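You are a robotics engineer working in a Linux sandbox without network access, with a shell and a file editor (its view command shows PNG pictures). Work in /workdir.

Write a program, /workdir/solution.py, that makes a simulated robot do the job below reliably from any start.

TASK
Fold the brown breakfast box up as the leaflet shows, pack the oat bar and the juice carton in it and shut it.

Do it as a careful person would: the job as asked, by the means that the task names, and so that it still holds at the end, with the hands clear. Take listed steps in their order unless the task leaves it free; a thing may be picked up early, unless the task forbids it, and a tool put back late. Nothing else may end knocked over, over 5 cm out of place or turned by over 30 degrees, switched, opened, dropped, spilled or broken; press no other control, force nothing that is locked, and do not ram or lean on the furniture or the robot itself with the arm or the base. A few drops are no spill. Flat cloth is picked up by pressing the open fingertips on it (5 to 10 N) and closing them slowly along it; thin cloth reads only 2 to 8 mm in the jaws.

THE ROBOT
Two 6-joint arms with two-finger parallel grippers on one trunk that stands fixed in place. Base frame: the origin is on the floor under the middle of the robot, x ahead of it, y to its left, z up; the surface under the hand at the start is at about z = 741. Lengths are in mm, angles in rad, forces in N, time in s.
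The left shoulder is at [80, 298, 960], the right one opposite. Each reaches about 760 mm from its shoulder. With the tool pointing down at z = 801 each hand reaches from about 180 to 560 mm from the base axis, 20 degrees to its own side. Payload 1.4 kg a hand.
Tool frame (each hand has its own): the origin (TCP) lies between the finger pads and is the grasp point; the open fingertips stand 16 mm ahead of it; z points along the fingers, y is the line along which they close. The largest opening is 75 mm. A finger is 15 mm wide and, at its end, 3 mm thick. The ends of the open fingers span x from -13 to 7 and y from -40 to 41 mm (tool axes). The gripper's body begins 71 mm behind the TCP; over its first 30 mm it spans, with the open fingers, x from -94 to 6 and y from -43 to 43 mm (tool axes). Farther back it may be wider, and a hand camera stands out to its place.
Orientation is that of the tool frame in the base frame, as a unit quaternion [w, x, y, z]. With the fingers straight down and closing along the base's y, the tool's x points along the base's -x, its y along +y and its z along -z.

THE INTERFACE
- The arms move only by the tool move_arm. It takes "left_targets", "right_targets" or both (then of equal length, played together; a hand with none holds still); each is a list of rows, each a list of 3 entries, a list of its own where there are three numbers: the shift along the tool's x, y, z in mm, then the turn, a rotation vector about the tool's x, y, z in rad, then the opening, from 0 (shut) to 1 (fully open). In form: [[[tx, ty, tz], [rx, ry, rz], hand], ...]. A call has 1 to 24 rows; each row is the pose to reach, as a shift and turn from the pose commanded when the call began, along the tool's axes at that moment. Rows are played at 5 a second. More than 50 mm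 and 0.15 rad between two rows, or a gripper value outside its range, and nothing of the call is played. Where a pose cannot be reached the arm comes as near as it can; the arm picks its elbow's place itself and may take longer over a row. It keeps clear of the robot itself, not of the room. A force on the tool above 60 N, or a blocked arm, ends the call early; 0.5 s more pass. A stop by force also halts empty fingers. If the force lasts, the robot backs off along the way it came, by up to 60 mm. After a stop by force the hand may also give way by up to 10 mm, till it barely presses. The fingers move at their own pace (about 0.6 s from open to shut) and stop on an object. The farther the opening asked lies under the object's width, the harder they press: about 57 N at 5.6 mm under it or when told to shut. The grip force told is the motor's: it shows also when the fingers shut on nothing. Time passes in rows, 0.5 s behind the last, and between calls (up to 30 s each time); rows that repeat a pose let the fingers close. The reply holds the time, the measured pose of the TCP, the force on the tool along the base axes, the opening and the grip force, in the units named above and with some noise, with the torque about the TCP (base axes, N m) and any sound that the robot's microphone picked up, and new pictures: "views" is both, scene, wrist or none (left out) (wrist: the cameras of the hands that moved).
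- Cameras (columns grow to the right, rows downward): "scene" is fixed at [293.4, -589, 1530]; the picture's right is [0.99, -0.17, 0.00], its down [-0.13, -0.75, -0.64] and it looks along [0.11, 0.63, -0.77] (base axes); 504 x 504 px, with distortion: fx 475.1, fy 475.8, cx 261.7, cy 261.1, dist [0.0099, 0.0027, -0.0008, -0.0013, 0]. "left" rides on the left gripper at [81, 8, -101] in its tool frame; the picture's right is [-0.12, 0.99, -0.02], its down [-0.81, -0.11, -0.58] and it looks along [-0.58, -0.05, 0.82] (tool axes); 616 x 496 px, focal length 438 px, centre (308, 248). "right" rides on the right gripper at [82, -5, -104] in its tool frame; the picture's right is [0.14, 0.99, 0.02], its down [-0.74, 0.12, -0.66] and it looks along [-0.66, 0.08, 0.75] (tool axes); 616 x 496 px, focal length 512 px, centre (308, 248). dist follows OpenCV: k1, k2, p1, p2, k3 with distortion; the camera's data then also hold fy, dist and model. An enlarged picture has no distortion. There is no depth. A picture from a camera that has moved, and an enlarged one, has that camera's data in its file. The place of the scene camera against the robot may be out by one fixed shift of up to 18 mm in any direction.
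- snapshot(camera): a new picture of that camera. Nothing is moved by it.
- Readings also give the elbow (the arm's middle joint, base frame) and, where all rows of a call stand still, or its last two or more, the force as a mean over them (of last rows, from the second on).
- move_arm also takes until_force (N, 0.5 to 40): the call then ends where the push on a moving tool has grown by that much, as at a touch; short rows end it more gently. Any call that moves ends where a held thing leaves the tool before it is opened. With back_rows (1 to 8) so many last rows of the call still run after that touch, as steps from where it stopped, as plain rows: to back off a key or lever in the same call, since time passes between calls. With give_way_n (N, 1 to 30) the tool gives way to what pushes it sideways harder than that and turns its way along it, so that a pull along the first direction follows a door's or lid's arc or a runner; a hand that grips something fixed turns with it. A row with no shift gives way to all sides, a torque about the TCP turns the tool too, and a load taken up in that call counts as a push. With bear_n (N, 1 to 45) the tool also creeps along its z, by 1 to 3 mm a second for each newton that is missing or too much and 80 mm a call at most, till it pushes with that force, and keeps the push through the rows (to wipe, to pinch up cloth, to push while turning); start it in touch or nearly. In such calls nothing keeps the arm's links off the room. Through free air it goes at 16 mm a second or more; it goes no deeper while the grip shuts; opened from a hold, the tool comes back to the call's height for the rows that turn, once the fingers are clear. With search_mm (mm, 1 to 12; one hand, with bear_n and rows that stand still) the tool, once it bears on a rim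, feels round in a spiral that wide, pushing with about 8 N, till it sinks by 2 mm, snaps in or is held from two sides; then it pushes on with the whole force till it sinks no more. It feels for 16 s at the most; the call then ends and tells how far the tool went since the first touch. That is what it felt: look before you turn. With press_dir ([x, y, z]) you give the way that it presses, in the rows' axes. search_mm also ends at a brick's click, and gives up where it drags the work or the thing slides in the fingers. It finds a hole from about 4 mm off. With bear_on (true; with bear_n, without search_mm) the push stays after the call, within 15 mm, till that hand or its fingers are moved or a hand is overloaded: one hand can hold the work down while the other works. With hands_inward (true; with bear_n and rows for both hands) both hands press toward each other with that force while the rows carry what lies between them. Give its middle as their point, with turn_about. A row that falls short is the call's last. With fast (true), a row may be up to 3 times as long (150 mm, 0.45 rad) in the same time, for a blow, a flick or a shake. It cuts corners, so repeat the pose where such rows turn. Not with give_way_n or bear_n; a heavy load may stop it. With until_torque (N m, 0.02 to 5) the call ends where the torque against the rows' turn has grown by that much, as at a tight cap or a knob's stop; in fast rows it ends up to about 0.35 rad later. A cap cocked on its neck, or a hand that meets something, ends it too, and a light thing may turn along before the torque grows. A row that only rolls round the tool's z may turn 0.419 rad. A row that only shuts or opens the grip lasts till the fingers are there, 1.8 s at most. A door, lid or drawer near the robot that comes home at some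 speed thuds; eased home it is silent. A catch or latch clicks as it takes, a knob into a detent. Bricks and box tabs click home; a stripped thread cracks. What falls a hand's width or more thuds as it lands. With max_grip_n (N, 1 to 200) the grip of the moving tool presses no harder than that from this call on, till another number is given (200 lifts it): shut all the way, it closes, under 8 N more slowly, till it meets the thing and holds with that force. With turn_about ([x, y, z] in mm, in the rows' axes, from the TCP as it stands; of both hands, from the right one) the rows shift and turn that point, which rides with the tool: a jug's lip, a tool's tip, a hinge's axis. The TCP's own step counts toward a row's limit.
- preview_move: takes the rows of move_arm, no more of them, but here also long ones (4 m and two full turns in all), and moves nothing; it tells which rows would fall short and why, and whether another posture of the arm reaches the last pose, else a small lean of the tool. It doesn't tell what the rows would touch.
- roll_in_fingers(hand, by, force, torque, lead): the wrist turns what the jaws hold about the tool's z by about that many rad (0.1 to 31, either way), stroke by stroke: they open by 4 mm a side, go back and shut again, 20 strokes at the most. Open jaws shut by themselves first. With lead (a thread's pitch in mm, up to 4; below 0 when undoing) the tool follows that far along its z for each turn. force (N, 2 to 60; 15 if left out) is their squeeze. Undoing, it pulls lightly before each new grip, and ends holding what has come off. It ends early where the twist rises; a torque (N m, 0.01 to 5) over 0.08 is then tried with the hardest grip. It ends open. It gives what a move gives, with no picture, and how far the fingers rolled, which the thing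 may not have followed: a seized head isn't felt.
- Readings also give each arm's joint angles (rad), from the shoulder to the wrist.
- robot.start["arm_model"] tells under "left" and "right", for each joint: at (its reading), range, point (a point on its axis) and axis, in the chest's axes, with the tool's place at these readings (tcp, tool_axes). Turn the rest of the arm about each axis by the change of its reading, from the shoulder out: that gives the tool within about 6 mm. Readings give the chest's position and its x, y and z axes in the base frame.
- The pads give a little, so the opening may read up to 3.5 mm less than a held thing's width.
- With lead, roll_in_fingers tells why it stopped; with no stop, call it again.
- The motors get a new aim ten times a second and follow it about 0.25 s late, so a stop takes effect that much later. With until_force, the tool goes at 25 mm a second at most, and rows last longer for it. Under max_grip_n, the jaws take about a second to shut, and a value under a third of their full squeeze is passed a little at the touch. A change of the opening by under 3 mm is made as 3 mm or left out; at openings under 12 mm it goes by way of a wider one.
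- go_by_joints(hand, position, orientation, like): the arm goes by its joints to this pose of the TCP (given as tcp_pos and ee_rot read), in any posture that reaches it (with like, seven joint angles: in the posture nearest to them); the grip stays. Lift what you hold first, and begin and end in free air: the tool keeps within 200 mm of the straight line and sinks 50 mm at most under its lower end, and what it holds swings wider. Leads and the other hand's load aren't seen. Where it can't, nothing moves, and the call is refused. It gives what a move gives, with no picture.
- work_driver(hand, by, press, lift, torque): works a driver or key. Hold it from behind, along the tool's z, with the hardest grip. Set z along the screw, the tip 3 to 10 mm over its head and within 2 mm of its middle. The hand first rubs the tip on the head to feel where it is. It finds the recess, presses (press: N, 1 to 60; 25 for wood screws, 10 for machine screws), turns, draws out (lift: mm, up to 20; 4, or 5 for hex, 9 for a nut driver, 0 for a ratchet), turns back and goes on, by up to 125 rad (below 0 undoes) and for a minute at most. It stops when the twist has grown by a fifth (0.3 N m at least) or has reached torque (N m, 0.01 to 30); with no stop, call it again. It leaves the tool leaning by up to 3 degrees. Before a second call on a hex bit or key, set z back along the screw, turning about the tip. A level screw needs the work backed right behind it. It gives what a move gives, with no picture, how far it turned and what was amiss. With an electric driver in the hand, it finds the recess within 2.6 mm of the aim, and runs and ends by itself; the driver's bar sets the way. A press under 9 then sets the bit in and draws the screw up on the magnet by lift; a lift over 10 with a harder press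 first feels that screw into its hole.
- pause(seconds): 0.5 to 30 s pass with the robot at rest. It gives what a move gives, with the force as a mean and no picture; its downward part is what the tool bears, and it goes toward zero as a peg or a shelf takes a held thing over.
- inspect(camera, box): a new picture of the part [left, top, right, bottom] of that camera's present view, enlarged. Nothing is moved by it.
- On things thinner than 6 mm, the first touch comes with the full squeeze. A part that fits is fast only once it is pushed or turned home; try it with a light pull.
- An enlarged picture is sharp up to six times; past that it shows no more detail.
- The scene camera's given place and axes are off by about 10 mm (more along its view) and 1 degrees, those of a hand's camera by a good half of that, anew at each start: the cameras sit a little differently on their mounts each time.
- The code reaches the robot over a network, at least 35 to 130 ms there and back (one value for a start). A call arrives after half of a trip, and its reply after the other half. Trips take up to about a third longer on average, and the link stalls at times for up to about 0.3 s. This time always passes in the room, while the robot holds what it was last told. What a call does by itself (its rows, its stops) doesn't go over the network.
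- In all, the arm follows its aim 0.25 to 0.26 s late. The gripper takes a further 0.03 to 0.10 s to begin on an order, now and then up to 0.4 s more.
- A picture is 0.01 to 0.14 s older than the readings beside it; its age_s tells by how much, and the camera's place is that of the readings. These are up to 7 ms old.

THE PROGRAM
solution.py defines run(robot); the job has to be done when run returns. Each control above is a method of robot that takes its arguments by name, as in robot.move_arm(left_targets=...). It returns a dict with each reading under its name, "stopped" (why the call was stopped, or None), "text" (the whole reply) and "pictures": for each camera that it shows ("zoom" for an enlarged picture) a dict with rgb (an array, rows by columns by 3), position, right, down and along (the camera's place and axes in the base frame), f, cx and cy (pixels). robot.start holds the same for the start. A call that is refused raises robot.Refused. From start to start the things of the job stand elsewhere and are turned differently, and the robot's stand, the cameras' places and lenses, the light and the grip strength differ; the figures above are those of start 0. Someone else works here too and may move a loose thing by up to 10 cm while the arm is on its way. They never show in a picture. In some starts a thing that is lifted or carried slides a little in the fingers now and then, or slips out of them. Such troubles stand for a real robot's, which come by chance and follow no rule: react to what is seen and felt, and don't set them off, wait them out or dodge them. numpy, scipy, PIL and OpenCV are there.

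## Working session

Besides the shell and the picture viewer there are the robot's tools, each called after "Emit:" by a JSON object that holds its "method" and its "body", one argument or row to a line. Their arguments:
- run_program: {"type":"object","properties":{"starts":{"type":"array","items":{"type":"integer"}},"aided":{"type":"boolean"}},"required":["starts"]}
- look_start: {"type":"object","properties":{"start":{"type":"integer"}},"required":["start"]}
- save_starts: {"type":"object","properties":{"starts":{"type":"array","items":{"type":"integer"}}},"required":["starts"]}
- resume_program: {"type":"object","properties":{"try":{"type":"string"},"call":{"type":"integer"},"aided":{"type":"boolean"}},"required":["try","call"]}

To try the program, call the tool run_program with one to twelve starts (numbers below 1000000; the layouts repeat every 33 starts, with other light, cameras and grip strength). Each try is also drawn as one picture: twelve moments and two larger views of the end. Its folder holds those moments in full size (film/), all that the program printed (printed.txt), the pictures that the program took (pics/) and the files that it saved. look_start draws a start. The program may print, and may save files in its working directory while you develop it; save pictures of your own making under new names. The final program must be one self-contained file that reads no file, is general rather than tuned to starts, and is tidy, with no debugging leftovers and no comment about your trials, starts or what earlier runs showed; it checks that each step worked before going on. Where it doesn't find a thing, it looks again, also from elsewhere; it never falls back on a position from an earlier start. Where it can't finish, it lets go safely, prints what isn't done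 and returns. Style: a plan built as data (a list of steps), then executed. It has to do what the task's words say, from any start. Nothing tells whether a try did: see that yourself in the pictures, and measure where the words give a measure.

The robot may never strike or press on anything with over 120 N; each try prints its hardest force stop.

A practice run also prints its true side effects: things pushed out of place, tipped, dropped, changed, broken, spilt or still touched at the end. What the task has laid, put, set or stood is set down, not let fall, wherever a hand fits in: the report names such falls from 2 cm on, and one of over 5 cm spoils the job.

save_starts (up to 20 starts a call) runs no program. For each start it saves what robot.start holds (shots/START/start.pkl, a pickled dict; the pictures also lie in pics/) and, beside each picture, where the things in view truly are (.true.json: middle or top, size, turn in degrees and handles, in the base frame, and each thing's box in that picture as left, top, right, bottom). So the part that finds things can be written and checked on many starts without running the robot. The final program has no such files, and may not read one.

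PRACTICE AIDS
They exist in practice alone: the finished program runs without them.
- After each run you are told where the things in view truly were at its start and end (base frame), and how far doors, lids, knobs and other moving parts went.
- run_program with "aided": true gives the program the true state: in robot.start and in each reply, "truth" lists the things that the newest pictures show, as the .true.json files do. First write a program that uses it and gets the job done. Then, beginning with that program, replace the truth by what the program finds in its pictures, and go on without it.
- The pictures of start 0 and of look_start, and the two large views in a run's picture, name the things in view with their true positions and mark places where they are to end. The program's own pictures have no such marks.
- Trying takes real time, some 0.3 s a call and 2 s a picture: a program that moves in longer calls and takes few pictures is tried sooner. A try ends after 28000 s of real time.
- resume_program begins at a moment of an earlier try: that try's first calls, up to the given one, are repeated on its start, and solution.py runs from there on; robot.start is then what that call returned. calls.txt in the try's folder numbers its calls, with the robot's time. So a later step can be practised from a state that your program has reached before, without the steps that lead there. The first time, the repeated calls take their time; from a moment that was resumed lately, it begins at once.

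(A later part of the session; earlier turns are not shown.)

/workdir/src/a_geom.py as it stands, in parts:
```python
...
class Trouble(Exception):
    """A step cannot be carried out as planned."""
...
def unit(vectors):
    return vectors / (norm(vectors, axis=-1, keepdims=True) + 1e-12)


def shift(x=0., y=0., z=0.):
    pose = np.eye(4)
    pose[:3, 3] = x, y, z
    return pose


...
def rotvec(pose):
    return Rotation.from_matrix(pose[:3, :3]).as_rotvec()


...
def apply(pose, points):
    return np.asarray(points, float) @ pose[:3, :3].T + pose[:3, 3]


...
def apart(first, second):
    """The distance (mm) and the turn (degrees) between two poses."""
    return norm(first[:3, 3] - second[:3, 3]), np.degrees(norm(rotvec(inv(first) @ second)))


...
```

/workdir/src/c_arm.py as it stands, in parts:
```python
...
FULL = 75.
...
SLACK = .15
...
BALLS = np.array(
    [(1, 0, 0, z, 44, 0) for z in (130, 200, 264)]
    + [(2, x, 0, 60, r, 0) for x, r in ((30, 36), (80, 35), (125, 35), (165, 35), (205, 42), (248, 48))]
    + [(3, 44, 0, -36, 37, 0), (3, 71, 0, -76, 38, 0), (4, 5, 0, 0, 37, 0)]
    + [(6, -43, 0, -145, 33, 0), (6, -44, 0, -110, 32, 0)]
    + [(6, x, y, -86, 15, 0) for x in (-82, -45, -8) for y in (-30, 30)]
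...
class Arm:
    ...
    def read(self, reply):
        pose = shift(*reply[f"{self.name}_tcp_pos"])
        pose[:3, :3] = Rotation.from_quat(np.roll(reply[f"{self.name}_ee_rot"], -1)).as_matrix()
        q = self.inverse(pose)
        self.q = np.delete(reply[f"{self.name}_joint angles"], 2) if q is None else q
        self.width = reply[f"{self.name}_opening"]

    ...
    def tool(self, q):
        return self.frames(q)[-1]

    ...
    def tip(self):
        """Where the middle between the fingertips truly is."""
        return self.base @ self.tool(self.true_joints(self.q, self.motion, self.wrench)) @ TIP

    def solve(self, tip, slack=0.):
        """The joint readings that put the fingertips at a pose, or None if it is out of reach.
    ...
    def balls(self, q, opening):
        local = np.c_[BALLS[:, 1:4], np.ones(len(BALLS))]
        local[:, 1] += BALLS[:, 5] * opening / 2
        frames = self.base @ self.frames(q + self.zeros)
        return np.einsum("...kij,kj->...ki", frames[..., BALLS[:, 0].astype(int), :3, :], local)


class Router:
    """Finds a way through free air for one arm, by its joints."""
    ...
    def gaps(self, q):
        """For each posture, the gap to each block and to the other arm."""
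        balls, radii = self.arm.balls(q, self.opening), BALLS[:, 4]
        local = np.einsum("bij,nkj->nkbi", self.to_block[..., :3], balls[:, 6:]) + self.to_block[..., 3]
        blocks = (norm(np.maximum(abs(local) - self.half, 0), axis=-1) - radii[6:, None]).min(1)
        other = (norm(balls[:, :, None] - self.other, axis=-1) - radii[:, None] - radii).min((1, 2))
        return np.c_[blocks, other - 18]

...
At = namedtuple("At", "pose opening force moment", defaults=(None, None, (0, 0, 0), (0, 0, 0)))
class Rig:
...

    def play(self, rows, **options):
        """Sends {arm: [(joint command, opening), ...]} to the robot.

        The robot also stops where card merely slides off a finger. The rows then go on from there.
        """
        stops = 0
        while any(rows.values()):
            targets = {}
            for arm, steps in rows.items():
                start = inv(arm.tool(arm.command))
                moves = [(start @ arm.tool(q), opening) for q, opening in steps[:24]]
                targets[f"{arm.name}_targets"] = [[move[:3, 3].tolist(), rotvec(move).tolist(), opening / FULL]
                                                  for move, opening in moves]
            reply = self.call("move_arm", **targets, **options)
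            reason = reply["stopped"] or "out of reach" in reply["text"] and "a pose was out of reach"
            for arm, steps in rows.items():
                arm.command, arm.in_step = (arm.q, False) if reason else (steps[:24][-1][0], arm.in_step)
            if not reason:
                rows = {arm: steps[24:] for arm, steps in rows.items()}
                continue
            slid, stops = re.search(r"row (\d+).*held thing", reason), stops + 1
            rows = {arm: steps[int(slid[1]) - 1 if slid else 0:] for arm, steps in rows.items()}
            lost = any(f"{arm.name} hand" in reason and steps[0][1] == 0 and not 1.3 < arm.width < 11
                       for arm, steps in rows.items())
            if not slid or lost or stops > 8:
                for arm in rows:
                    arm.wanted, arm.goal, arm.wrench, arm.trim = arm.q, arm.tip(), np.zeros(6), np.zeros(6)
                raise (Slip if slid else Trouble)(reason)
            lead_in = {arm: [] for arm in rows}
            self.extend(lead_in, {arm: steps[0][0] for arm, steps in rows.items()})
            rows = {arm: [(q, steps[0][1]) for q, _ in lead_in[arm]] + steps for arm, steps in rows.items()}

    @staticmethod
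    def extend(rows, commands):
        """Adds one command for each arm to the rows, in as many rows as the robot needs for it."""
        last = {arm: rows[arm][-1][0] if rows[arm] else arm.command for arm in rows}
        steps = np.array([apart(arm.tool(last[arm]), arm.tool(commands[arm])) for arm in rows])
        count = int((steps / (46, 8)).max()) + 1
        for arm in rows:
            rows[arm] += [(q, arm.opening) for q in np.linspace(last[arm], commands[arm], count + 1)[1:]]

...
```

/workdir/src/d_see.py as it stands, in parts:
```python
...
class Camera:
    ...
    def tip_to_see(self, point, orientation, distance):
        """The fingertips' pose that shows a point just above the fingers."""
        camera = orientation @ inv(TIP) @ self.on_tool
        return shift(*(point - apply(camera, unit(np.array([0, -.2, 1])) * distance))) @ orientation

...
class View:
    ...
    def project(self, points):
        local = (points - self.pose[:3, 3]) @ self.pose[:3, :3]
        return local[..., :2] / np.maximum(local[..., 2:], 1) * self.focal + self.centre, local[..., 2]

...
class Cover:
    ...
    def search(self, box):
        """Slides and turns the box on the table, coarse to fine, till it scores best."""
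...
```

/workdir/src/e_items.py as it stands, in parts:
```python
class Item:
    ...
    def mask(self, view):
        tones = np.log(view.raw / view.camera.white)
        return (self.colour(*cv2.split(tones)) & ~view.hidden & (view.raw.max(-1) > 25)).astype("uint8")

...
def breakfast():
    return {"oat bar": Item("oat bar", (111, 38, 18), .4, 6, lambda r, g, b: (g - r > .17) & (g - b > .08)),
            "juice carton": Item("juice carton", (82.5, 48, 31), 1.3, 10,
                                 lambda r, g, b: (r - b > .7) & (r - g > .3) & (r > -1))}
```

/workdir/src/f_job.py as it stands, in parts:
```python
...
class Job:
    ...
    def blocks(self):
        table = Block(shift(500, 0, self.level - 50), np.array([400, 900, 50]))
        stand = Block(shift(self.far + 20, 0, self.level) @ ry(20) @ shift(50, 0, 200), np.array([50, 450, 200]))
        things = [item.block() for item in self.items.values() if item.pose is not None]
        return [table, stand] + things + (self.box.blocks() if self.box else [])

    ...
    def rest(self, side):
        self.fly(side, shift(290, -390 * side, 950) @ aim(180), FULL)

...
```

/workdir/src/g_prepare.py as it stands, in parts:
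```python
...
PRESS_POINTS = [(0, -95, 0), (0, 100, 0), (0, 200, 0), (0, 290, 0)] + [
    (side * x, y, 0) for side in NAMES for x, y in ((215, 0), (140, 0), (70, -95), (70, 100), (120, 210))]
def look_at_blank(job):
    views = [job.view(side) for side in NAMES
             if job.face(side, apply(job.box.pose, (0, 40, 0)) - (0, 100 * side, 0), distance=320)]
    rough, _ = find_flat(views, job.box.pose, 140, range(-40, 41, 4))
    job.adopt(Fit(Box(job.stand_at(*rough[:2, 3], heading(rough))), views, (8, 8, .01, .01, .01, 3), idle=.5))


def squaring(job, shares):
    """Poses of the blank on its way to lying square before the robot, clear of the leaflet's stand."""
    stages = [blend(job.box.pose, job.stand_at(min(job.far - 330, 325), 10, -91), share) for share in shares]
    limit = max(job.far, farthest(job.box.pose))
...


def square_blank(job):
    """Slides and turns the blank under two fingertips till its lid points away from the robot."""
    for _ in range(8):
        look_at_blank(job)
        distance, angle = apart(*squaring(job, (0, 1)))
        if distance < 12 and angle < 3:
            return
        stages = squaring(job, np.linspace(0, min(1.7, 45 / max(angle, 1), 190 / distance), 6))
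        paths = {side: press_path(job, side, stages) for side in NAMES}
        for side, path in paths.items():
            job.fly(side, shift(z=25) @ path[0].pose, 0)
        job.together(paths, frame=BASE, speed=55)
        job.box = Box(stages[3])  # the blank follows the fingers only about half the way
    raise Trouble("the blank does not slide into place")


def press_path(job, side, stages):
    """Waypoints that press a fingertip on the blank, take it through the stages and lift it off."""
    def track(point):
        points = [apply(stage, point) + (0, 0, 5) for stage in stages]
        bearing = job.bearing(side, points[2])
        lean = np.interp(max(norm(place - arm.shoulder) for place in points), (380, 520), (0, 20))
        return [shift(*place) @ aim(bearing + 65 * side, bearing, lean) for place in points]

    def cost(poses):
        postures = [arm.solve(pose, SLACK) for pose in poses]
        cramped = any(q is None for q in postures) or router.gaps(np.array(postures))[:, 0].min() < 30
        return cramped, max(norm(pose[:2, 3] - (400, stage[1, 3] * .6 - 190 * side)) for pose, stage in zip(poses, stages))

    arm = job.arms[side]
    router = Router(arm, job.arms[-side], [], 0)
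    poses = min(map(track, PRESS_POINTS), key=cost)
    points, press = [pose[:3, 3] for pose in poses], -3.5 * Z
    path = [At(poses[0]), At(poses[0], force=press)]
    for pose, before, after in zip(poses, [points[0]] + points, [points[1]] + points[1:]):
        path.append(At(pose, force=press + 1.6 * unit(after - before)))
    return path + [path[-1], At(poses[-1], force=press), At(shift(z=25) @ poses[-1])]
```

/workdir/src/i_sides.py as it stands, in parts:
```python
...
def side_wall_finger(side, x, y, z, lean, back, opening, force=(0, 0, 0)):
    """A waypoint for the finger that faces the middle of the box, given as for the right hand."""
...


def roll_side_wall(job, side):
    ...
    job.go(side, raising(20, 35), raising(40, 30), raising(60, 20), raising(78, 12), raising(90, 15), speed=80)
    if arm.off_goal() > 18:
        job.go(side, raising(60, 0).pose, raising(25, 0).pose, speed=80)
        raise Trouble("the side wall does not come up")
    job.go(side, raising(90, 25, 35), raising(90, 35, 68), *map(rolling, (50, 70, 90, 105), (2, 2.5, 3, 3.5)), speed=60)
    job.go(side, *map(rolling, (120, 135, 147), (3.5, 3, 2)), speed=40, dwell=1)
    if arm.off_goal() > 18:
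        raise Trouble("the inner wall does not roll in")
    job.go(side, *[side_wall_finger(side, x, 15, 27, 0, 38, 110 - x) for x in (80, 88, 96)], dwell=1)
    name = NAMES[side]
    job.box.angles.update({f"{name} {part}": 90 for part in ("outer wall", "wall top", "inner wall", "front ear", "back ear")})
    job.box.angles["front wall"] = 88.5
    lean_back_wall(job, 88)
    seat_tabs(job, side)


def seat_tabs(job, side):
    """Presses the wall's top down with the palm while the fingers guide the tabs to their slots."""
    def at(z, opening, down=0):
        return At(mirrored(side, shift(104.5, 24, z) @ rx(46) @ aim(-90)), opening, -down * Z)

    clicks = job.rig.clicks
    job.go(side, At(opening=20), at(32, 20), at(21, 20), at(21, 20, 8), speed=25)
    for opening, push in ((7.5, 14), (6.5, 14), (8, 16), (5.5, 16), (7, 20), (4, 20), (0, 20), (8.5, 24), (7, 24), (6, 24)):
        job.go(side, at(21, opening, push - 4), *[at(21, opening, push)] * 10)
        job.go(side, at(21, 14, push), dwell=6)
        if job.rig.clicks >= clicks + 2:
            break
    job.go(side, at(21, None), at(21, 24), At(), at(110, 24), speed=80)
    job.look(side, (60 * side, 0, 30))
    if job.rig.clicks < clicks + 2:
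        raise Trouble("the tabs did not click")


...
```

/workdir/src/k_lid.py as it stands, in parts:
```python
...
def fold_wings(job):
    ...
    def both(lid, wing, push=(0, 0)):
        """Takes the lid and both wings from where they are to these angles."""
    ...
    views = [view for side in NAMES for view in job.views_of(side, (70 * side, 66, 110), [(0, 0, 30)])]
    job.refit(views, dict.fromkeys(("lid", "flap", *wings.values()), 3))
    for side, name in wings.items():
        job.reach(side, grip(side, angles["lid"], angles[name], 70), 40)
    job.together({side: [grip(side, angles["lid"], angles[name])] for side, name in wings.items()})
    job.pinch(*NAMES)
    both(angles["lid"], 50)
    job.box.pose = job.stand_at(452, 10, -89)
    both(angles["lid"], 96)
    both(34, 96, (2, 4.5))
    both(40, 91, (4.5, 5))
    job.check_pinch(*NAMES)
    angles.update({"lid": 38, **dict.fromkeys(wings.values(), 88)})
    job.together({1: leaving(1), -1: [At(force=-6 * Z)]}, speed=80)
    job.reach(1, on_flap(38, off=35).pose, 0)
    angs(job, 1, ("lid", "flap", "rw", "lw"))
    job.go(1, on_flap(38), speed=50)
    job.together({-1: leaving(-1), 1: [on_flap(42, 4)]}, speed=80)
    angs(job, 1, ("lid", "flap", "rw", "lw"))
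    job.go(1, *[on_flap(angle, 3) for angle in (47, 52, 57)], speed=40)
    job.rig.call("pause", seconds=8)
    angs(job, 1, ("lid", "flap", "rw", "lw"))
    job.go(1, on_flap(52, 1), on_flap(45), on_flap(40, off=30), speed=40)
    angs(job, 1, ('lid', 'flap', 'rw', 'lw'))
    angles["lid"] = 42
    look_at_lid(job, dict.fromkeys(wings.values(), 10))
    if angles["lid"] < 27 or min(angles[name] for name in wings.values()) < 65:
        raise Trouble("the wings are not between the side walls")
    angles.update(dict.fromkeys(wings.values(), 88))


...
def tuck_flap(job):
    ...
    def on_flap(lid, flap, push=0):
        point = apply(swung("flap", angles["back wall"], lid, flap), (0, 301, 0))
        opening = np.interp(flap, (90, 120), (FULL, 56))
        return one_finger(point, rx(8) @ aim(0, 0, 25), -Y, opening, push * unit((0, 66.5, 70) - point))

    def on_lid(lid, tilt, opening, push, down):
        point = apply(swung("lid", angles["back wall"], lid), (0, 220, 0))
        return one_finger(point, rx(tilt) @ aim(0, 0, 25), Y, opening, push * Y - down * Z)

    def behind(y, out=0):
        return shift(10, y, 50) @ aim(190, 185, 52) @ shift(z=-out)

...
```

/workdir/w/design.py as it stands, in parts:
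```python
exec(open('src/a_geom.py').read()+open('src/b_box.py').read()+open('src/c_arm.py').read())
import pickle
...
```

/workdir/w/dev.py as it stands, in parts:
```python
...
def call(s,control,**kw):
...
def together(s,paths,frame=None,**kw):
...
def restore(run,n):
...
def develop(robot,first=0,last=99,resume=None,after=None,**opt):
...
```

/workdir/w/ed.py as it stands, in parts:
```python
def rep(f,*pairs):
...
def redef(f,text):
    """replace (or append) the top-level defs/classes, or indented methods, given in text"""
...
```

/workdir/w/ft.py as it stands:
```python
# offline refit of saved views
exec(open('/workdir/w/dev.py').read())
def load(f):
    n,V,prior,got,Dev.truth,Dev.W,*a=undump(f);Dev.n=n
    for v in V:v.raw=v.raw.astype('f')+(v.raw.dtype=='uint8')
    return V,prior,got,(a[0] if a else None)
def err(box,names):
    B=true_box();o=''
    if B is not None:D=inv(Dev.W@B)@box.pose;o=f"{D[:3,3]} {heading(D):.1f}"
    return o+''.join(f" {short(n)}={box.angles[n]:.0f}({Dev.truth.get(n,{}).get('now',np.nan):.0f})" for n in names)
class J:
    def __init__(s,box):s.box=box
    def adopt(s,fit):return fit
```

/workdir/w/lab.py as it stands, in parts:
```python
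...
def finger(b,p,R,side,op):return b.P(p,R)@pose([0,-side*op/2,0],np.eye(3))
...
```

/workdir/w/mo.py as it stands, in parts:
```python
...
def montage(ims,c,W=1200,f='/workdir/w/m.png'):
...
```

```bash
cd /workdir && python - <<'E'
exec(open('w/ed.py').read())
redef('c_arm.py','''
    def play(self, rows, **options):
        """Sends {arm: [(joint command, opening), ...]} to the robot.

        The robot also stops where card merely slides off a finger. The rows then go on from there.
        """
        stops = 0
        while any(rows.values()):
            targets = {}
            for arm, steps in rows.items():
                start = inv(arm.tool(arm.command))
                moves = [(start @ arm.tool(q), opening) for q, opening in steps[:24]]
                targets[f"{arm.name}_targets"] = [[move[:3, 3].tolist(), rotvec(move).tolist(), opening / FULL]
                                                  for move, opening in moves]
            reply = self.call("move_arm", **targets, **options)
            reason = reply["stopped"] or "out of reach" in reply["text"] and "a pose was out of reach"
            if not reason:
                for arm, steps in rows.items():
                    arm.command = steps[:24][-1][0]
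                rows = {arm: steps[24:] for arm, steps in rows.items()}
                continue
            slid, stops = re.search(r"row (\\d+).*held thing", reason), stops + 1
            first, count = int(slid[1]) - 1 if slid else 0, max(map(len, rows.values()))
            rows = {arm: rows.get(arm, [(arm.command, arm.opening)] * count)[first:] for arm in self.arms.values()}
            for arm in rows:
                arm.command, arm.in_step = arm.q, False  # after a stop both arms hold where they are
            lost = any(f"{arm.name} hand" in reason and steps[0][1] == 0 and not 1.3 < arm.width < 11
                       for arm, steps in rows.items())
            if not slid or lost or stops > 8:
                for arm in rows:
                    arm.wanted, arm.goal, arm.wrench, arm.trim = arm.q, arm.tip(), np.zeros(6), np.zeros(6)
                raise (Slip if slid else Trouble)(reason)
            lead_in = {arm: [] for arm in rows}
            self.extend(lead_in, {arm: steps[0][0] for arm, steps in rows.items()})
            rows = {arm: [(q, steps[0][1]) for q, _ in lead_in[arm]] + steps for arm, steps in rows.items()}
''')
redef('g_prepare.py','''
def square_blank(job):
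    """Slides and turns the blank under two fingertips till its lid points away from the robot."""
    def travelled(start, end):
        return (apply(end, RIM_POINT) - apply(start, RIM_POINT)).ravel()

    look_at_blank(job)
    overshoot = 1.1
    for attempt in range(9):
        distance, angle = apart(*squaring(job, (0, 1)))
        if distance < 10 + attempt and angle < 2.5 + attempt / 3:
            return
        stages = squaring(job, np.linspace(0, min(overshoot, 45 / max(angle, 1), 190 / distance), 6))
        paths = press_paths(job, stages)
        job.rest(-1)
        for side, path in paths.items():
            job.fly(side, shift(z=25) @ path[0].pose, 0)
        job.box = Box(stages[4])
        job.together(paths, frame=BASE, speed=55)
        look_at_blank(job)
        meant, made = travelled(stages[0], stages[-1]), travelled(stages[0], job.box.pose)
        overshoot = 1 / np.clip(made @ meant / (meant @ meant), .55, 1)
    raise Trouble("the blank does not slide into place")


def press_paths(job, stages):
    """For both hands, waypoints that press a fingertip on the blank, take it through the stages and lift it off."""
    def track(side, point):
        arm, points = job.arms[side], [apply(stage, point) + (0, 0, 5) for stage in stages]
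        bearing = job.bearing(side, points[2])
        lean = np.interp(max(norm(place - arm.shoulder) for place in points), (380, 520), (0, 20))
        poses = [shift(*place) @ aim(bearing + 65 * side, bearing, lean) for place in points]
        postures = [arm.solve(pose, SLACK) for pose in poses]
        if any(q is None for q in postures) or Router(arm, job.arms[-side], [], 0).gaps(np.array(postures))[:, 0].min() < 30:
            return None
        cost = max(norm(place[:2] - (400, stage[1, 3] * .6 - 190 * side)) for place, stage in zip(points, stages))
        return cost, poses, arm.balls(np.array(postures), 0)

    def cost_of(pair):
        (right_cost, _, right), (left_cost, _, left) = pair
        gap = (norm(right[:, :, None] - left[:, None], axis=-1) - BALLS[:, 4:5] - BALLS[:, 4]).min()
        return right_cost + left_cost + 50 * max(0, 55 - gap)

    def path(poses):
        points, press = [pose[:3, 3] for pose in poses], -3.5 * Z
        sliding = [At(pose, force=press + 1.6 * unit(after - before))
                   for pose, before, after in zip(poses, [points[0]] + points, [points[1]] + points[1:])]
        return [At(poses[0]), At(poses[0], force=press), *sliding, sliding[-1], At(poses[-1], force=press),
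                At(shift(z=25) @ poses[-1])]

    pairs = list(itertools.product(*(filter(None, [track(side, point) for point in PRESS_POINTS]) for side in NAMES)))
    if not pairs:
        raise Trouble("the blank is out of reach")
    return {side: path(poses) for side, (_, poses, _) in zip(NAMES, min(pairs, key=cost_of))}
''')
s=open('src/g_prepare.py').read();i=s.index('def press_path(');j=s.index('def press_paths(');open('src/g_prepare.py','w').write(s[:i]+s[j:])
rep('k_lid.py',"(0, 301, 0))","(10, 301, 0))","(0, 220, 0))","(10, 220, 0))","unit((0, 66.5, 70) - point)","unit((10, 66.5, 70) - point)","aim(190, 185, 52)","aim(190, 185, 61)",
"rx(8) @ aim(0, 0, 25)","rx(8) @ aim(0, 0, 27)","rx(tilt) @ aim(0, 0, 25)","rx(tilt) @ aim(0, 0, 27)","values()) < 65","values()) < 45","(47, 52, 57)","(47, 51, 55)")
rep('i_sides.py',"""    job.go(side, *[side_wall_finger(side, x, 15, 27, 0, 38, 110 - x) for x in (80, 88, 96)], dwell=1)
""","""    for squeezed in (97, 99, 100, 100):  # the tabs scrape over the floor for the last centimetre
        job.go(side, *[side_wall_finger(side, x, 15, z, 0, 38, 110 - x, (0, 0, -2))
                       for x, z in ((78, 26), (82, 18), (82, 17), (88, 17), (92, 17), (squeezed, 17))], speed=25, dwell=3)
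        if arm.width < 14.5:
            break
    else:
        raise Trouble("the inner wall does not come home")
""","((7.5, 14), (6.5, 14), (8, 16), (5.5, 16), (7, 20), (4, 20), (0, 20), (8.5, 24), (7, 24), (6, 24))","((7.5, 14), (6.5, 14), (8, 16), (5.5, 16), (7, 20), (5, 20), (8.5, 24), (7, 24), (6, 24))")
E
cat > solution.py <<'E'
exec(open('/workdir/w/dev.py').read())
TRIES=1
def run(robot):develop(robot,first=15,resume=('098_start7',312))
E
```

```text
(no output)
```

Emit:
{"method": "resume_program", "body": {
  "try": "098_start7",
  "call": 312,
  "aided": true
}}

```text
start 7: the program ran to its end; ended at 1205 s after 225 calls; force stops 0; side effects: none; picture: runs/099_start7/film.png
truly, at the start (base frame, mm): brown breakfast box middle [358.0, 55.0, 732.0], turned -47.0 degrees; oat bar middle [328.0, 465.0, 740.0], turned 43.0 degrees; brown breakfast box inside top [361.0, 58.0, 734.0], turned -47.0 degrees; brown breakfast box front wall middle [284.0, -13.0, 732.0], turned to 0.0 degrees (shut 90.0, open 0.0); brown breakfast box right front ear middle [376.0, -112.0, 732.0], turned to -0.0 degrees (shut 90.0, open 0.0); brown breakfast box right outer wall middle [455.0, -50.0, 732.0], turned to 0.0 degrees (shut 90.0, open 0.0); brown breakfast box right wall top middle [481.0, -78.0, 732.0], turned to 0.0 degrees (shut 90.0, open 0.0); brown breakfast box right inner wall middle [506.0, -105.0, 732.0], turned to 0.0 degrees (shut 90.0, open 0.0); brown breakfast box left front ear middle [194.0, 87.0, 732.0], turned to -0.0 degrees (shut 90.0, open 0.0); brown breakfast box back wall middle [433.0, 124.0, 732.0], turned to -0.0 degrees (shut 90.0, open 0.0); brown breakfast box right back ear middle [523.0, 23.0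, 732.0], turned to 0.0 degrees (shut 90.0, open 0.0); brown breakfast box left outer wall middle [261.0, 160.0, 732.0], turned to 0.0 degrees (shut 90.0, open 0.0); brown breakfast box left wall top middle [236.0, 188.0, 732.0], turned to 0.0 degrees (shut 90.0, open 0.0); brown breakfast box left back ear middle [340.0, 222.0, 732.0], turned to 0.0 degrees (shut 90.0, open 0.0); brown breakfast box left inner wall middle [211.0, 216.0, 732.0], turned to 0.0 degrees (shut 90.0, open 0.0); brown breakfast box left lid wing middle [423.0, 282.0, 732.0], turned to 0.0 degrees (shut 90.0, open 0.0)
truly, at the end (base frame, mm): brown breakfast box left wall top middle [424.0, 110.0, 802.0], turned to 82.7 degrees (shut 90.0, open 0.0); brown breakfast box right wall top middle [432.0, -101.0, 801.0], turned to 90.5 degrees (shut 90.0, open 0.0); brown breakfast box left lid wing middle [424.0, 102.0, 773.0], turned to 89.1 degrees (shut 90.0, open 0.0); brown breakfast box left inner wall middle [424.0, 106.0, 768.0], turned to 96.7 degrees (shut 90.0, open 0.0); brown breakfast box left outer wall middle [424.0, 113.0, 767.0], turned to 89.6 degrees (shut 90.0, open 0.0); brown breakfast box right lid wing middle [432.0, -93.0, 773.0], turned to 89.1 degrees (shut 90.0, open 0.0); brown breakfast box lid middle [428.0, 5.0, 799.0], turned to 90.7 degrees (shut 90.0, open 0.0); brown breakfast box right inner wall middle [432.0, -97.0, 767.0], turned to 88.9 degrees (shut 90.0, open 0.0); brown breakfast box right front ear middle [395.0, -102.0, 766.0], turned to 89.6 degrees (shut 90.0, open 0.0); brown breakfast box right outer wall middle [432.0, -104.0, 767.0], turned to 89.6 degrees (shut 90.0, open 0.0); brown breakfast box tuck flap middle [364.0, 2.0, 766.0],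 turned to 89.0 degrees (shut 90.0, open 0.0); brown breakfast box front wall middle [361.0, 2.0, 767.0], turned to 89.2 degrees (shut 90.0, open 0.0); brown breakfast box back wall middle [494.0, 7.0, 767.0], turned to 91.1 degrees (shut 90.0, open 0.0); leaflet middle [800.0, 100.0, 864.0], turned -84.0 degrees
truly, parts that move: brown breakfast box front wall turns from 90 (shut) to 0 (open) degrees: 0 at the start, -1 to 161.9 on the way, 89.2 at the end; brown breakfast box right front ear turns from 90 (shut) to 0 (open) degrees: -0 at the start, -76.3 to 140.3 on the way, 89.6 at the end; brown breakfast box right outer wall turns from 90 (shut) to 0 (open) degrees: 0 at the start, -1.6 to 90.4 on the way, 89.6 at the end; brown breakfast box right wall top turns from 90 (shut) to 0 (open) degrees: 0 at the start, 0 to 93.8 on the way, 90.5 at the end; brown breakfast box right inner wall turns from 90 (shut) to 0 (open) degrees: 0 at the start, 0 to 110.3 on the way, 88.9 at the end; brown breakfast box left front ear turns from 90 (shut) to 0 (open) degrees: -0 at the start, -76.3 to 145.2 on the way, 89.6 at the end; brown breakfast box back wall turns from 90 (shut) to 0 (open) degrees: -0 at the start, -0 to 95.9 on the way, 91.1 at the end; brown breakfast box right back ear turns from 90 (shut) to 0 (open) degrees: 0 at the start, 0 to 143.7 on the way, 89.6 at the end
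done 810s
```

```bash
cd /workdir && w/lg '^318' '16 pack'; w/tl 8
```

```text
099_start7
318 l [-83 15 52] e[1.7 0.6 1. ] f[0.8 -0.2 -3.5] w57.4
319 l [-92 15 32] e[3.4 1.6 5.6] f[1.7 2.7 -6.6] w37.2
320 l [-104 15 17] e[6.4 3.8 7.6] f[-1.3 -2.3 1.8] w16.8
 !! 321 ['stopped in row 12 (left hand): the held thing left the tool']
322 l [-104 15 17] e[2.4 -0.1 0.1] f[-0.7 -0.9 -0.4] w8.4
323 l [-104 24 21] e[-0.1 -1.2 -0.3] f[-0.1 -0.1 -7.8] w19.6
324 l [-104 24 21] e[2.2 -0.7 0.6] f[-0.4 -0.1 -13.5] w9.2
 !! 325 ['heard: click, click']
325 l [-104 24 21] e[3.2 -1.8 -0.8] f[-0.7 -0.1 -13.4] w14.0
326 l [-104 24 110] e[3.5 2.4 3.1] f[-0.2 0.4 -0.8] w24.1
 # 331 0.88/627 moved [0.7 -3.2 -0.6] 0.4 ERR [-1.1 -0.5 1.5] 0.2 lbe=90 low=90(90)
== 331: 16 pack the oat bar
099_start7 477:22 524:23 537:end 
```

```bash
cd /workdir && w/lg '16 pack' | grep -v '^4[0-9][0-9] r.*| l \[10' | cut -c1-140; w/ov 099_7:360-415,537
```

```text
099_start7
== 331: 16 pack the oat bar
333 r [105 -5 35] e[-0.5 -0.3 -0.1] f[0.1 0.3 -0.2] w21.6
334 r [105 -5 35] e[-0.8 -0.3 -0.1] f[0.1 0.3 -0.2] w8.7
335 r [105 -5 35] e[-0.6 -0.1 0.1] f[0.2 0.6 -2.6] w8.7
 # 339 0.93/550 moved [-2.5 4. 0.1] 0.3 ERR [-1.6 -0.5 0.1] -0.0
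 i 343 oat bar 0.6 [585.7 331.3] -176 [104.4 35.7 17.7] ERR [0.6 -1. -0.6] 0 true size [107.0, 37.0, 18.0]
346 l [0 0 8] e[3.3 -0.6 -0.7] f[0.1 0.1 1.2] w59.6
349 l [-320 299 9] e[-0.8 -1.6 -2.6] f[-0.1 -0.5 1.7] w37.0
350 l [-320 299 24] e[-0.6 -1. -2.8] f[0. -0.1 0.9] w37.0
352 l [-39 -2 103] e[-0. 0. -0.9] f[-0.7 -0.4 1.8] w37.0
353 l [-39 20 33] e[-4.7 -2.4 -5. ] f[0.5 0.3 0.4] w37.0
356 l [-39 20 16] e[-4. -2.3 -3.4] f[0. 0.1 0.9] w37.0
357 l [-39 20 16] e[-3.2 -1.7 -3.2] f[0. 0. 0.8] w45.9
358 l [429 -28 832] e[2. -0.3 0.7] f[-0.3 -0. 0.2] w45.9
 # 362 0.92/519 moved [0.6 -0.6 -0.1] 0.4 ERR [-0.7 -0.8 0.1] 0.2
== 362: 17 push the oat bar to the back
364 l [-39 -20 10] e[-5.1 -3.9 -2.8] f[0.1 0.3 1.4] w0.0
367 l [-39 24 10] e[-0.2 1.8 0.6] f[-0. 0.4 0.3] w0.0
368 l [-39 -20 90] e[3. 1.2 2.9] f[-0.3 -0.1 -0.3] w0.0
 # 372 0.93/527 moved [0.2 0.4 -0.1] 0.1 ERR [-0.6 -0.3 -0. ] 0.1
== 372: 18 pack the juice carton
374 l [-105 -5 35] e[-6.6 -1.1 -2.3] f[0.4 -0.1 0.7] w30.2
375 l [-105 -5 35] e[0.2 -0.4 -2.4] f[-0.7 -0.8 2.2] w8.7
376 r [107 -10 35] e[-1. -0.3 -1.3] f[0.3 0.7 -0.9] w29.7
377 r [439 -211 837] e[1.7 1.1 0.9] f[-0.9 -0.3 1. ] w29.7
381 l [-105 -5 35] e[-0.5 -1.3 -1.5] f[0.1 0.9 -1.1] w21.6
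383 l [-105 -5 35] e[-0.8 0.1 -0.1] f[0.2 -0.4 0.5] w8.7
384 l [-105 -5 35] e[-0.6 0.3 0.1] f[0.2 -0.5 -1.6] w8.7
 # 388 0.83/570 moved [1. -2.5 0.7] -0.2 ERR [2.1 -1.1 0.7] -0.1
 i 392 juice carton 1.6 [584.5 -336. ] -4 [76.9 44.7 30.1] ERR [-0.2 -1.3 -0.4] 0 true size [45.0, 77.0, 31.0]
395 r [2 0 8] e[-1.4 -0.3 -1.2] f[0.4 0. -0.6] w68.9
397 r [326 308 7] e[-1.5 -0.3 -0.6] f[0.3 -0.5 1.3] w43.7
398 r [326 308 22] e[-2.3 2.2 2.1] f[0.1 0.1 0.4] w43.7
400 r [50 1 100] e[-4.9 0.2 2.9] f[0.5 0. 0.9] w43.7
401 r [50 -16 30] e[1.4 -1.8 0.1] f[-0.5 0.3 0.4] w43.7
404 r [50 -16 13] e[3.1 0.2 1.5] f[-0.6 -0. -0.8] w43.7
405 r [50 -16 13] e[0.7 1.4 -1.2] f[0.4 -0.3 1.1] w52.9
406 r [405 28 832] e[1.8 0.9 -1.4] f[-0.1 0. -0.4] w52.9
 # 410 0.90/495 moved [-1.1 0.3 -0.4] -0.0 ERR [0.9 -0.6 0.3] -0.3
== 410: 19 fold the tuck flap
412 l [-105 -5 35] e[-0.7 1.2 0.9] f[0.1 -0.3 0. ] w21.6
415 l [-105 -5 35] e[0.3 -2.7 -1.4] f[-0. 0.9 -0.9] w8.7
416 l [-105 -5 35] e[0.4 -2.5 -1.3] f[-0.1 1.1 -3.3] w8.7
 # 420 0.87/541 moved [1.5 -1.5 0.1] -0.3 ERR [1.2 -0.9 0.1] -0.3
 # 422 0.74/237 moved [-2. 1.4 -0.4] 0.2 ERR [-0.7 0.6 -0.3] -0.1
424 r [30 70 240] e[1.4 -1.6 -4.4] f[0.3 0.1 0.7] w49.8
425 r [30 70 240] e[-1.4 0.8 -0.8] f[0.8 -0.3 0.7] w2.2
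426 r [30 29 199] e[-1.6 -3.5 -0.5] f[-0.9 1.4 0.6] w2.2
428 r [30 41 229] e[-1. 0.7 0.6] f[0.3 -0.2 -0.2] w2.2
429 r [30 41 229] e[0.1 0. -1.1] f[0. -0. 0.1] w25.2
430 r [423 31 993] e[0.3 1.2 -0.5] f[0.1 0. 0.1] w25.2
 # 432 0.73/241 moved [1.4 -2.2 -0.2] -0.3 ERR [1.2 -0.9 -1.5] -0.2 flap=46(46)
== 432: 20 set the box down
434 l [-105 -5 35] e[-3. -1.9 -0.4] f[0.3 -0.2 0.9] w21.6
437 l [-105 -5 35] e[-0.1 0.3 -0.5] f[-0.2 -0.9 1.5] w8.7
438 l [-105 -5 35] e[-0.1 0.4 -0.2] f[-0.3 -1.4 0.4] w8.7
 # 442 0.89/618 moved [0.9 -2.1 -0.1] -0.2 ERR [0.5 -1.1 -0.1] -0.3
443 l [-106 -3 35] e[-0.2 0.3 -0.5] f[-0.3 -1.3 2.1] w29.7
444 l [348 105 837] e[2.2 -0.3 1.1] f[-1.7 0.2 2. ] w29.7
== 444: 21 fold the wings into the box
 # 448 0.87/530 moved [0.5 0.1 -0. ] 0.1 ERR [1. -1. -0.1] -0.1
451 r [146 68 149] e[0.7 -8.6 -3.6] f[0.1 0.8 0.8] w39.8 | l [-146 68 149] e[-0.7 -4.5 -2.9] f[0.4 0.9 -0.3] w39.8
452 r [146 68 149] e[0.7 -2.2 -3.5] f[0.3 -0.2 1.2] w2.2 | l [-146 68 149] e[-0.2 0.4 -3.2] f[-0.1 -0. 0.5] w2.2
453 r [128 31 150] e[1. -4.6 -2.5] f[-0.5 1.3 -1.3] w2.2 | l [-128 31 150] e[-1.2 -3.7 -1.9] f[0.5 0.7 -0.7] w2.2
454 r [92 20 150] e[11. 6.5 1.4] f[-1. -6.1 9.5] w6.2 | l [-92 20 150] e[-9.1 3. 1. ] f[0.4 -7.3 10.8] w5.3
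455 r [92 -17 109] e[8.7 4.1 3.6] f[-0.5 -7.7 -1.4] w6.4 | l [-92 -17 109] e[-7.3 1.5 4.1] f[0. -6. -2.] w5.6
456 r [96 -20 100] e[-1. 0.7 3.7] f[-0.2 1.1 -5.8] w2.2 | l [-96 -20 100] e[0.7 0.6 4.9] f[0.4 2.2 -7.1] w2.2
457 r [161 -48 141] e[1.7 -0.8 -0.2] f[-0.8 2.9 -2. ] w14.0 | l [-96 -20 100] e[0.7 0.4 5.1] f[0.5 2.4 -8.4] w2.2
 flap=39.6 lw=90.8 lid=33.8 rw=86.5 box at [0.3 -0.4 0. ] 0.3
461 r [35 -27 179] e[2.1 -0.7 9.2] f[-2.5 1.9 -4.3] w0.0
462 l [-161 -48 141] e[-1.7 2.6 6.4] f[0.8 1.8 -1.7] w14.0 | r [35 -34 172] e[-1.8 6.1 8.3] f[0.1 -0.8 -4.7] w0.0
 flap=50.4 lw=87.3 lid=36.9 rw=87.3 box at [1.3 0.9 0. ] -0.6
464 r [35 -54 147] e[-2.2 -0.1 -1.9] f[0.8 -0.3 -2.1] w0.0
 flap=54.3 lw=88.4 lid=55.0 rw=88.4 box at [1.3 0.9 0. ] -0.6
467 r [35 -28 205] e[-1.3 1. 1.7] f[0.4 -0.3 0.2] w0.0
 flap=50.1 lw=88.1 lid=43.1 rw=88.0 box at [1.3 0.9 0. ] -0.6
 # 477 0.88/1237 moved [1.3 -0.4 -0.4] -0.5 ERR [0.1 -1.4 -0.4] 0.0 bw=91 lid=44(43) rw=69(88) lw=94(88)
== 477: 22 tuck the flap in
479 l [10 82 50] e[-0.8 4.4 2.3] f[0.8 0.1 -0.9] w0.0
 flap=54.2 lid=43.8 box at [-0.4 -3.1 0.4] 1.8
 flap=70.8 lid=44.7 box at [-0.4 -2.9 0.4] 1.9
 flap=79.0 lid=45.5 box at [-0.4 -2.9 0.4] 1.9
 flap=92.3 lid=46.2 box at [-0.4 -2.9 0.4] 1.9
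 flap=107.6 lid=46.4 box at [-0.4 -2.9 0.4] 1.9
 flap=118.8 lid=47.0 box at [-0.4 -2.9 0.4] 1.9
 flap=129.3 lid=47.4 box at [-0.1 -3. 0.4] 2.5
 flap=136.2 lid=48.8 box at [-0.1 -2. 0.4] 3.0
 !! 497 ['stopped in row 3 (right hand): the held thing left the tool']
 flap=137.1 lid=54.5 box at [-0.1 -2.3 0.4] 3.0
500 r [10 -30 101] e[-1. 2.6 0.2] f[-0.3 -0.9 -4.1] w43.4 | l [10 82 50] e[5. -5.8 4.1] f[-0.4 0.2 -0.8] w0.0
 flap=136.2 lid=61.5 box at [0.1 -6.5 0.4] 2.9
502 r [10 -33 90] e[-0.9 3.5 3.1] f[-0.1 -1.6 -4.5] w43.7 | l [10 82 50] e[3.2 -4.7 1.4] f[-1. 0.5 -0.1] w0.0
 flap=135.8 lid=67.2 box at [0.1 -6.5 0.4] 2.9
504 r [10 -34 89] e[-1. 3.5 4.1] f[0.1 -2.1 -4.2] w43.7 | l [10 82 50] e[1. -3. 0.2] f[-1.2 0.6 0.7] w0.0
 flap=135.8 lid=67.3 box at [0.1 -6.5 0.4] 2.9
506 r [10 -39 88] e[-1.2 3.4 4. ] f[-0.7 -2.3 -5.6] w52.4 | l [10 82 50] e[0.3 2.5 1.6] f[-1.6 0.9 1. ] w0.0
 flap=123.9 lid=67.9 box at [0.4 -8. 0.4] 2.8
508 r [10 -48 87] e[0.3 -4. -5. ] f[0.3 -2.4 -2.7] w66.6 | l [10 82 50] e[-0.3 2.9 0.5] f[-1.8 0.4 1.2] w0.0
 flap=97.8 lid=80.5 box at [1.1 -14.9 0.3] 2.0
510 r [10 -55 78] e[1.5 -0.7 -1.9] f[0.1 -2.3 -3.6] w75.0 | l [10 82 50] e[-0.3 2.8 0.5] f[-2. 0. 1.5] w0.0
 flap=92.7 lid=86.9 box at [1.3 -14. 0.3] 1.8
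512 r [10 -56 68] e[1. -0.4 3.6] f[-0.4 -1.9 -6.1] w74.5 | l [10 82 50] e[-0.3 2.8 0.5] f[-2.3 -0.5 1.6] w0.0
 flap=88.8 lid=90.9 box at [1.3 -14. 0.3] 1.8
514 r [10 -56 128] e[-3.1 2.9 -0.1] f[0.4 -0.3 0.3] w74.8 | l [-42 91 79] e[-1.9 1.4 1. ] f[0.5 -0.3 -0.5] w0.0
 # 524 0.96/1479 moved [1.1 -15.3 1.1] 2.0 ERR [-0.1 -1. 0.9] 0.1 lid=84(91) flap=88 rw=88(89) lw=88(89)
== 524: 23 press the lid shut
527 r [0 -50 70] e[3. -4.3 0.3] f[-0.4 0.5 -11.3] w59.4
529 r [0 -52 130] e[-6.4 9.6 6.5] f[0.4 -0.8 -1.9] w59.6
 # 537 0.97/1512 moved [0.2 -0.2 0.3] -0.0 ERR [0.1 -1.2 1.2] 0.1 lid=84(91) flap=94
== 537: end
done 810s
```

View /workdir/w/m.png

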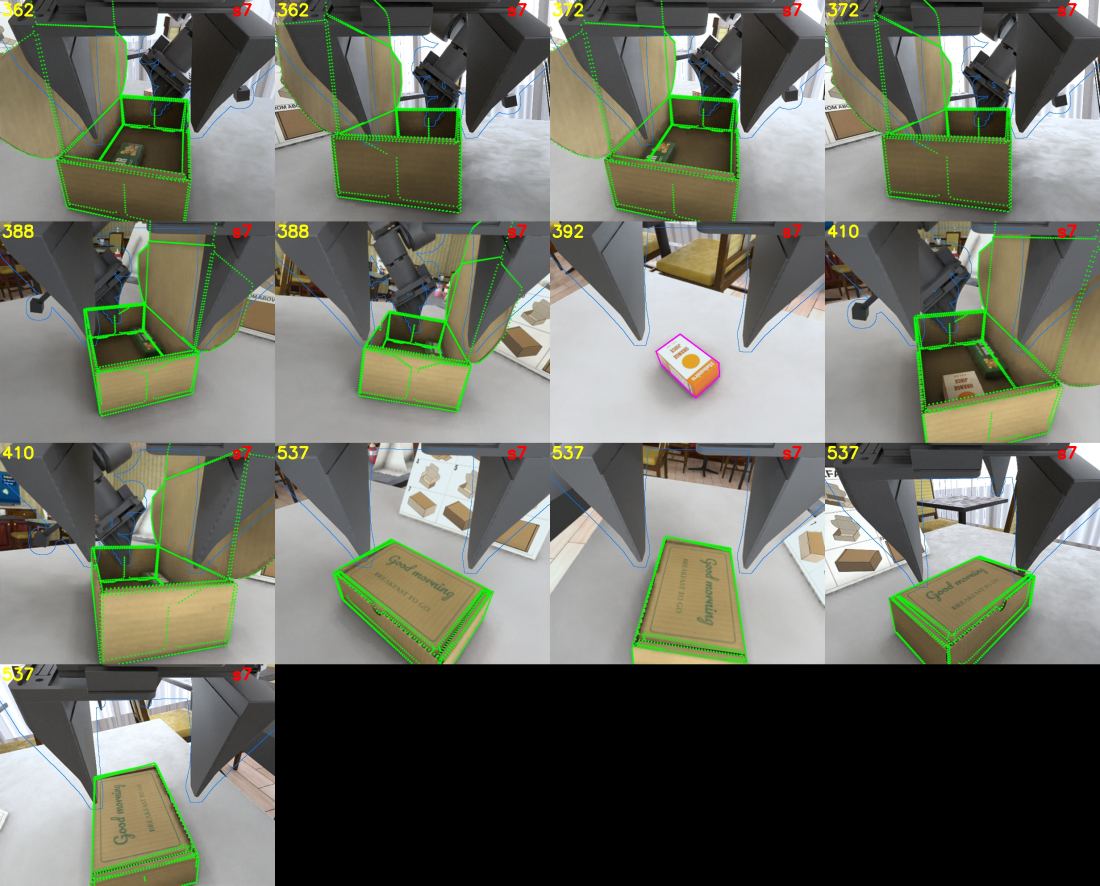

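```bash
cd /workdir && python - <<'E'
exec(open('w/ed.py').read())
rep('k_lid.py','both(angles["lid"], 96)','both(angles["lid"], 93)','both(34, 96,','both(34, 93,')
E
cat > /tmp/a.py <<'E'
exec(open('/workdir/w/ft.py').read())
ims=[];I=breakfast()
for r in('087_start1','098_start3','098_start4','099_start7'):
    L=open(f'runs/{r}/log.txt').read()
    for k in('17 push','19 fold'):
        n=int(re.search(r'== (\d+): '+k,L)[1]);V,prior,got,a=load(f'runs/{r}/fit{n:03}.pkl');v=V[0]
        im=(255*(v.raw/256)**.7).astype('uint8');m=im.copy();m[I['oat bar'].mask(v)>0]=(0,255,0);m[I['juice carton'].mask(v)>0]=(255,0,255)
        c=v.project(apply(got.pose,(0,0,30)))[0].astype(int).clip(140,(476,356));ims+=[x[c[1]-140:c[1]+140,c[0]-140:c[0]+140][::-1,::-1] for x in(im,m)]
montage(ims,4,1100,'w/m.png')
E
python /tmp/a.py
```

```text
(no output)
```

View /workdir/w/m.png

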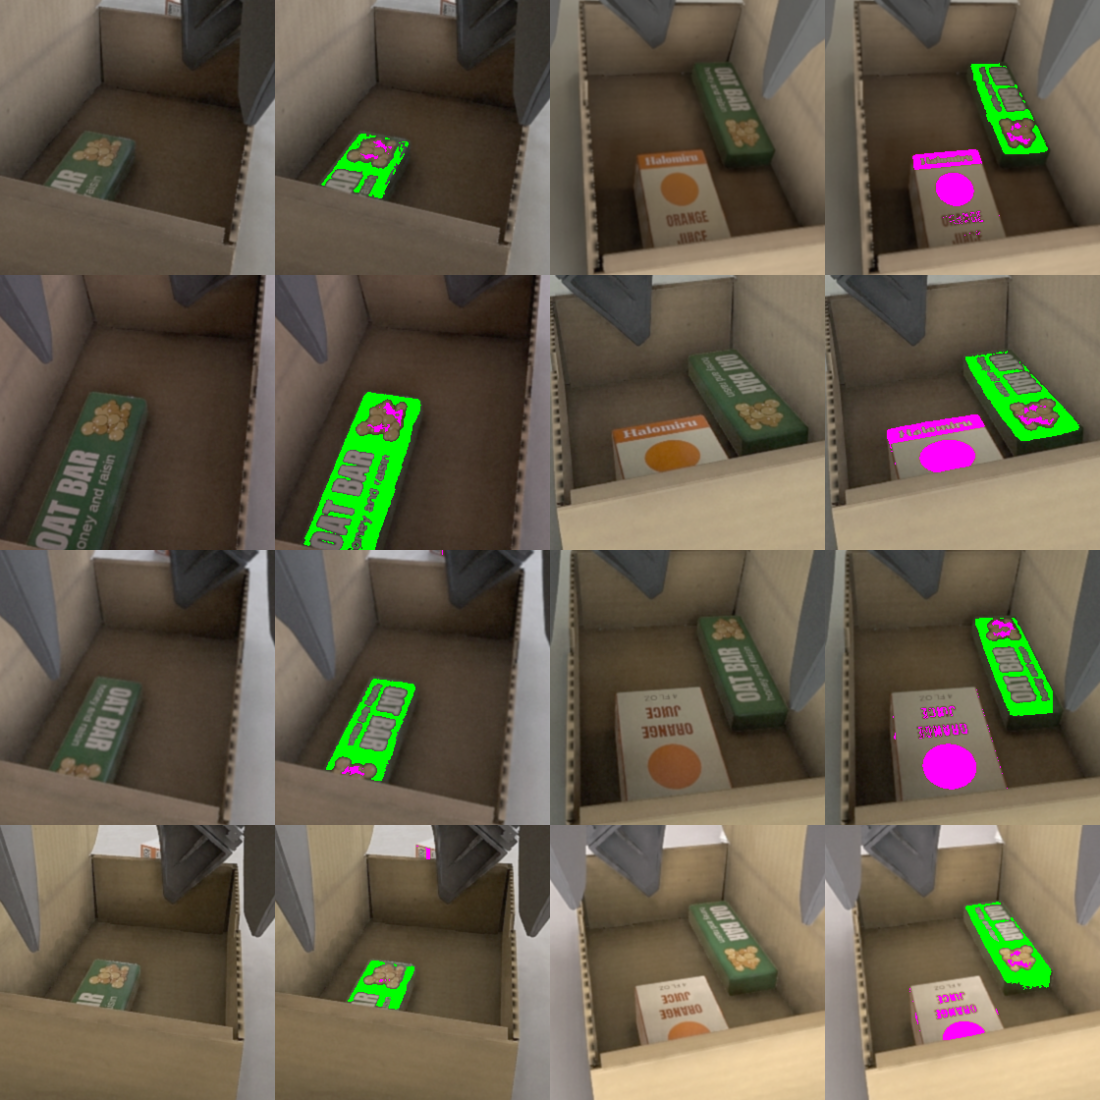

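```bash
cd /workdir && cat > /tmp/a.py <<'E'
exec(open('/workdir/w/sc.py').read())
for n,side in((362,-1),(410,1)):
    job=restore('099_start7',n);arm=job.arms[side];router=Router(arm,job.arms[-side],job.blocks(),FULL);p=apply(job.box.pose,(20*side,0,20));b=job.bearing(side,p)
    for way in((0,0,-10),(0,0,-20),(20,20,-15),(-20,-20,-15),(40,40,-20),(-40,-40,-15)):
        P=job.cameras[side].tip_to_see(p,aim(b+side*way[0],b+side*way[1],way[2]),300);q=arm.solve(P)
        print(side,way,(inv(job.box.pose)@P@inv(TIP)@job.cameras[side].on_tool)[:3,3],None if q is None else (q,router.gaps(q[None]).min().round()))
E
python /tmp/a.py
```

```text
-1 (0, 0, -10) [-122.8  -12.2  301.6] None
-1 (0, 0, -20) [-75.5   5.4 314.8] None
-1 (20, 20, -15) [-95.9  24.1 309.2] None
-1 (-20, -20, -15) [-93.2 -30.6 309.3] None
-1 (40, 40, -20) [-59.2  40.3 314.7] None
-1 (-40, -40, -15) [-78.2 -53.9 309.3] None
1 (0, 0, -10) [104.7 -14.1 307.4] None
1 (0, 0, -20) [ 56.7   3.7 317.7] None
1 (20, 20, -15) [ 79.1  15.7 313.7] None
1 (-20, -20, -15) [ 75.5 -25.5 313.7] None
1 (40, 40, -20) [ 45.9  26.  317.7] None
1 (-40, -40, -15) [ 63.4 -42.7 313.8] None
```

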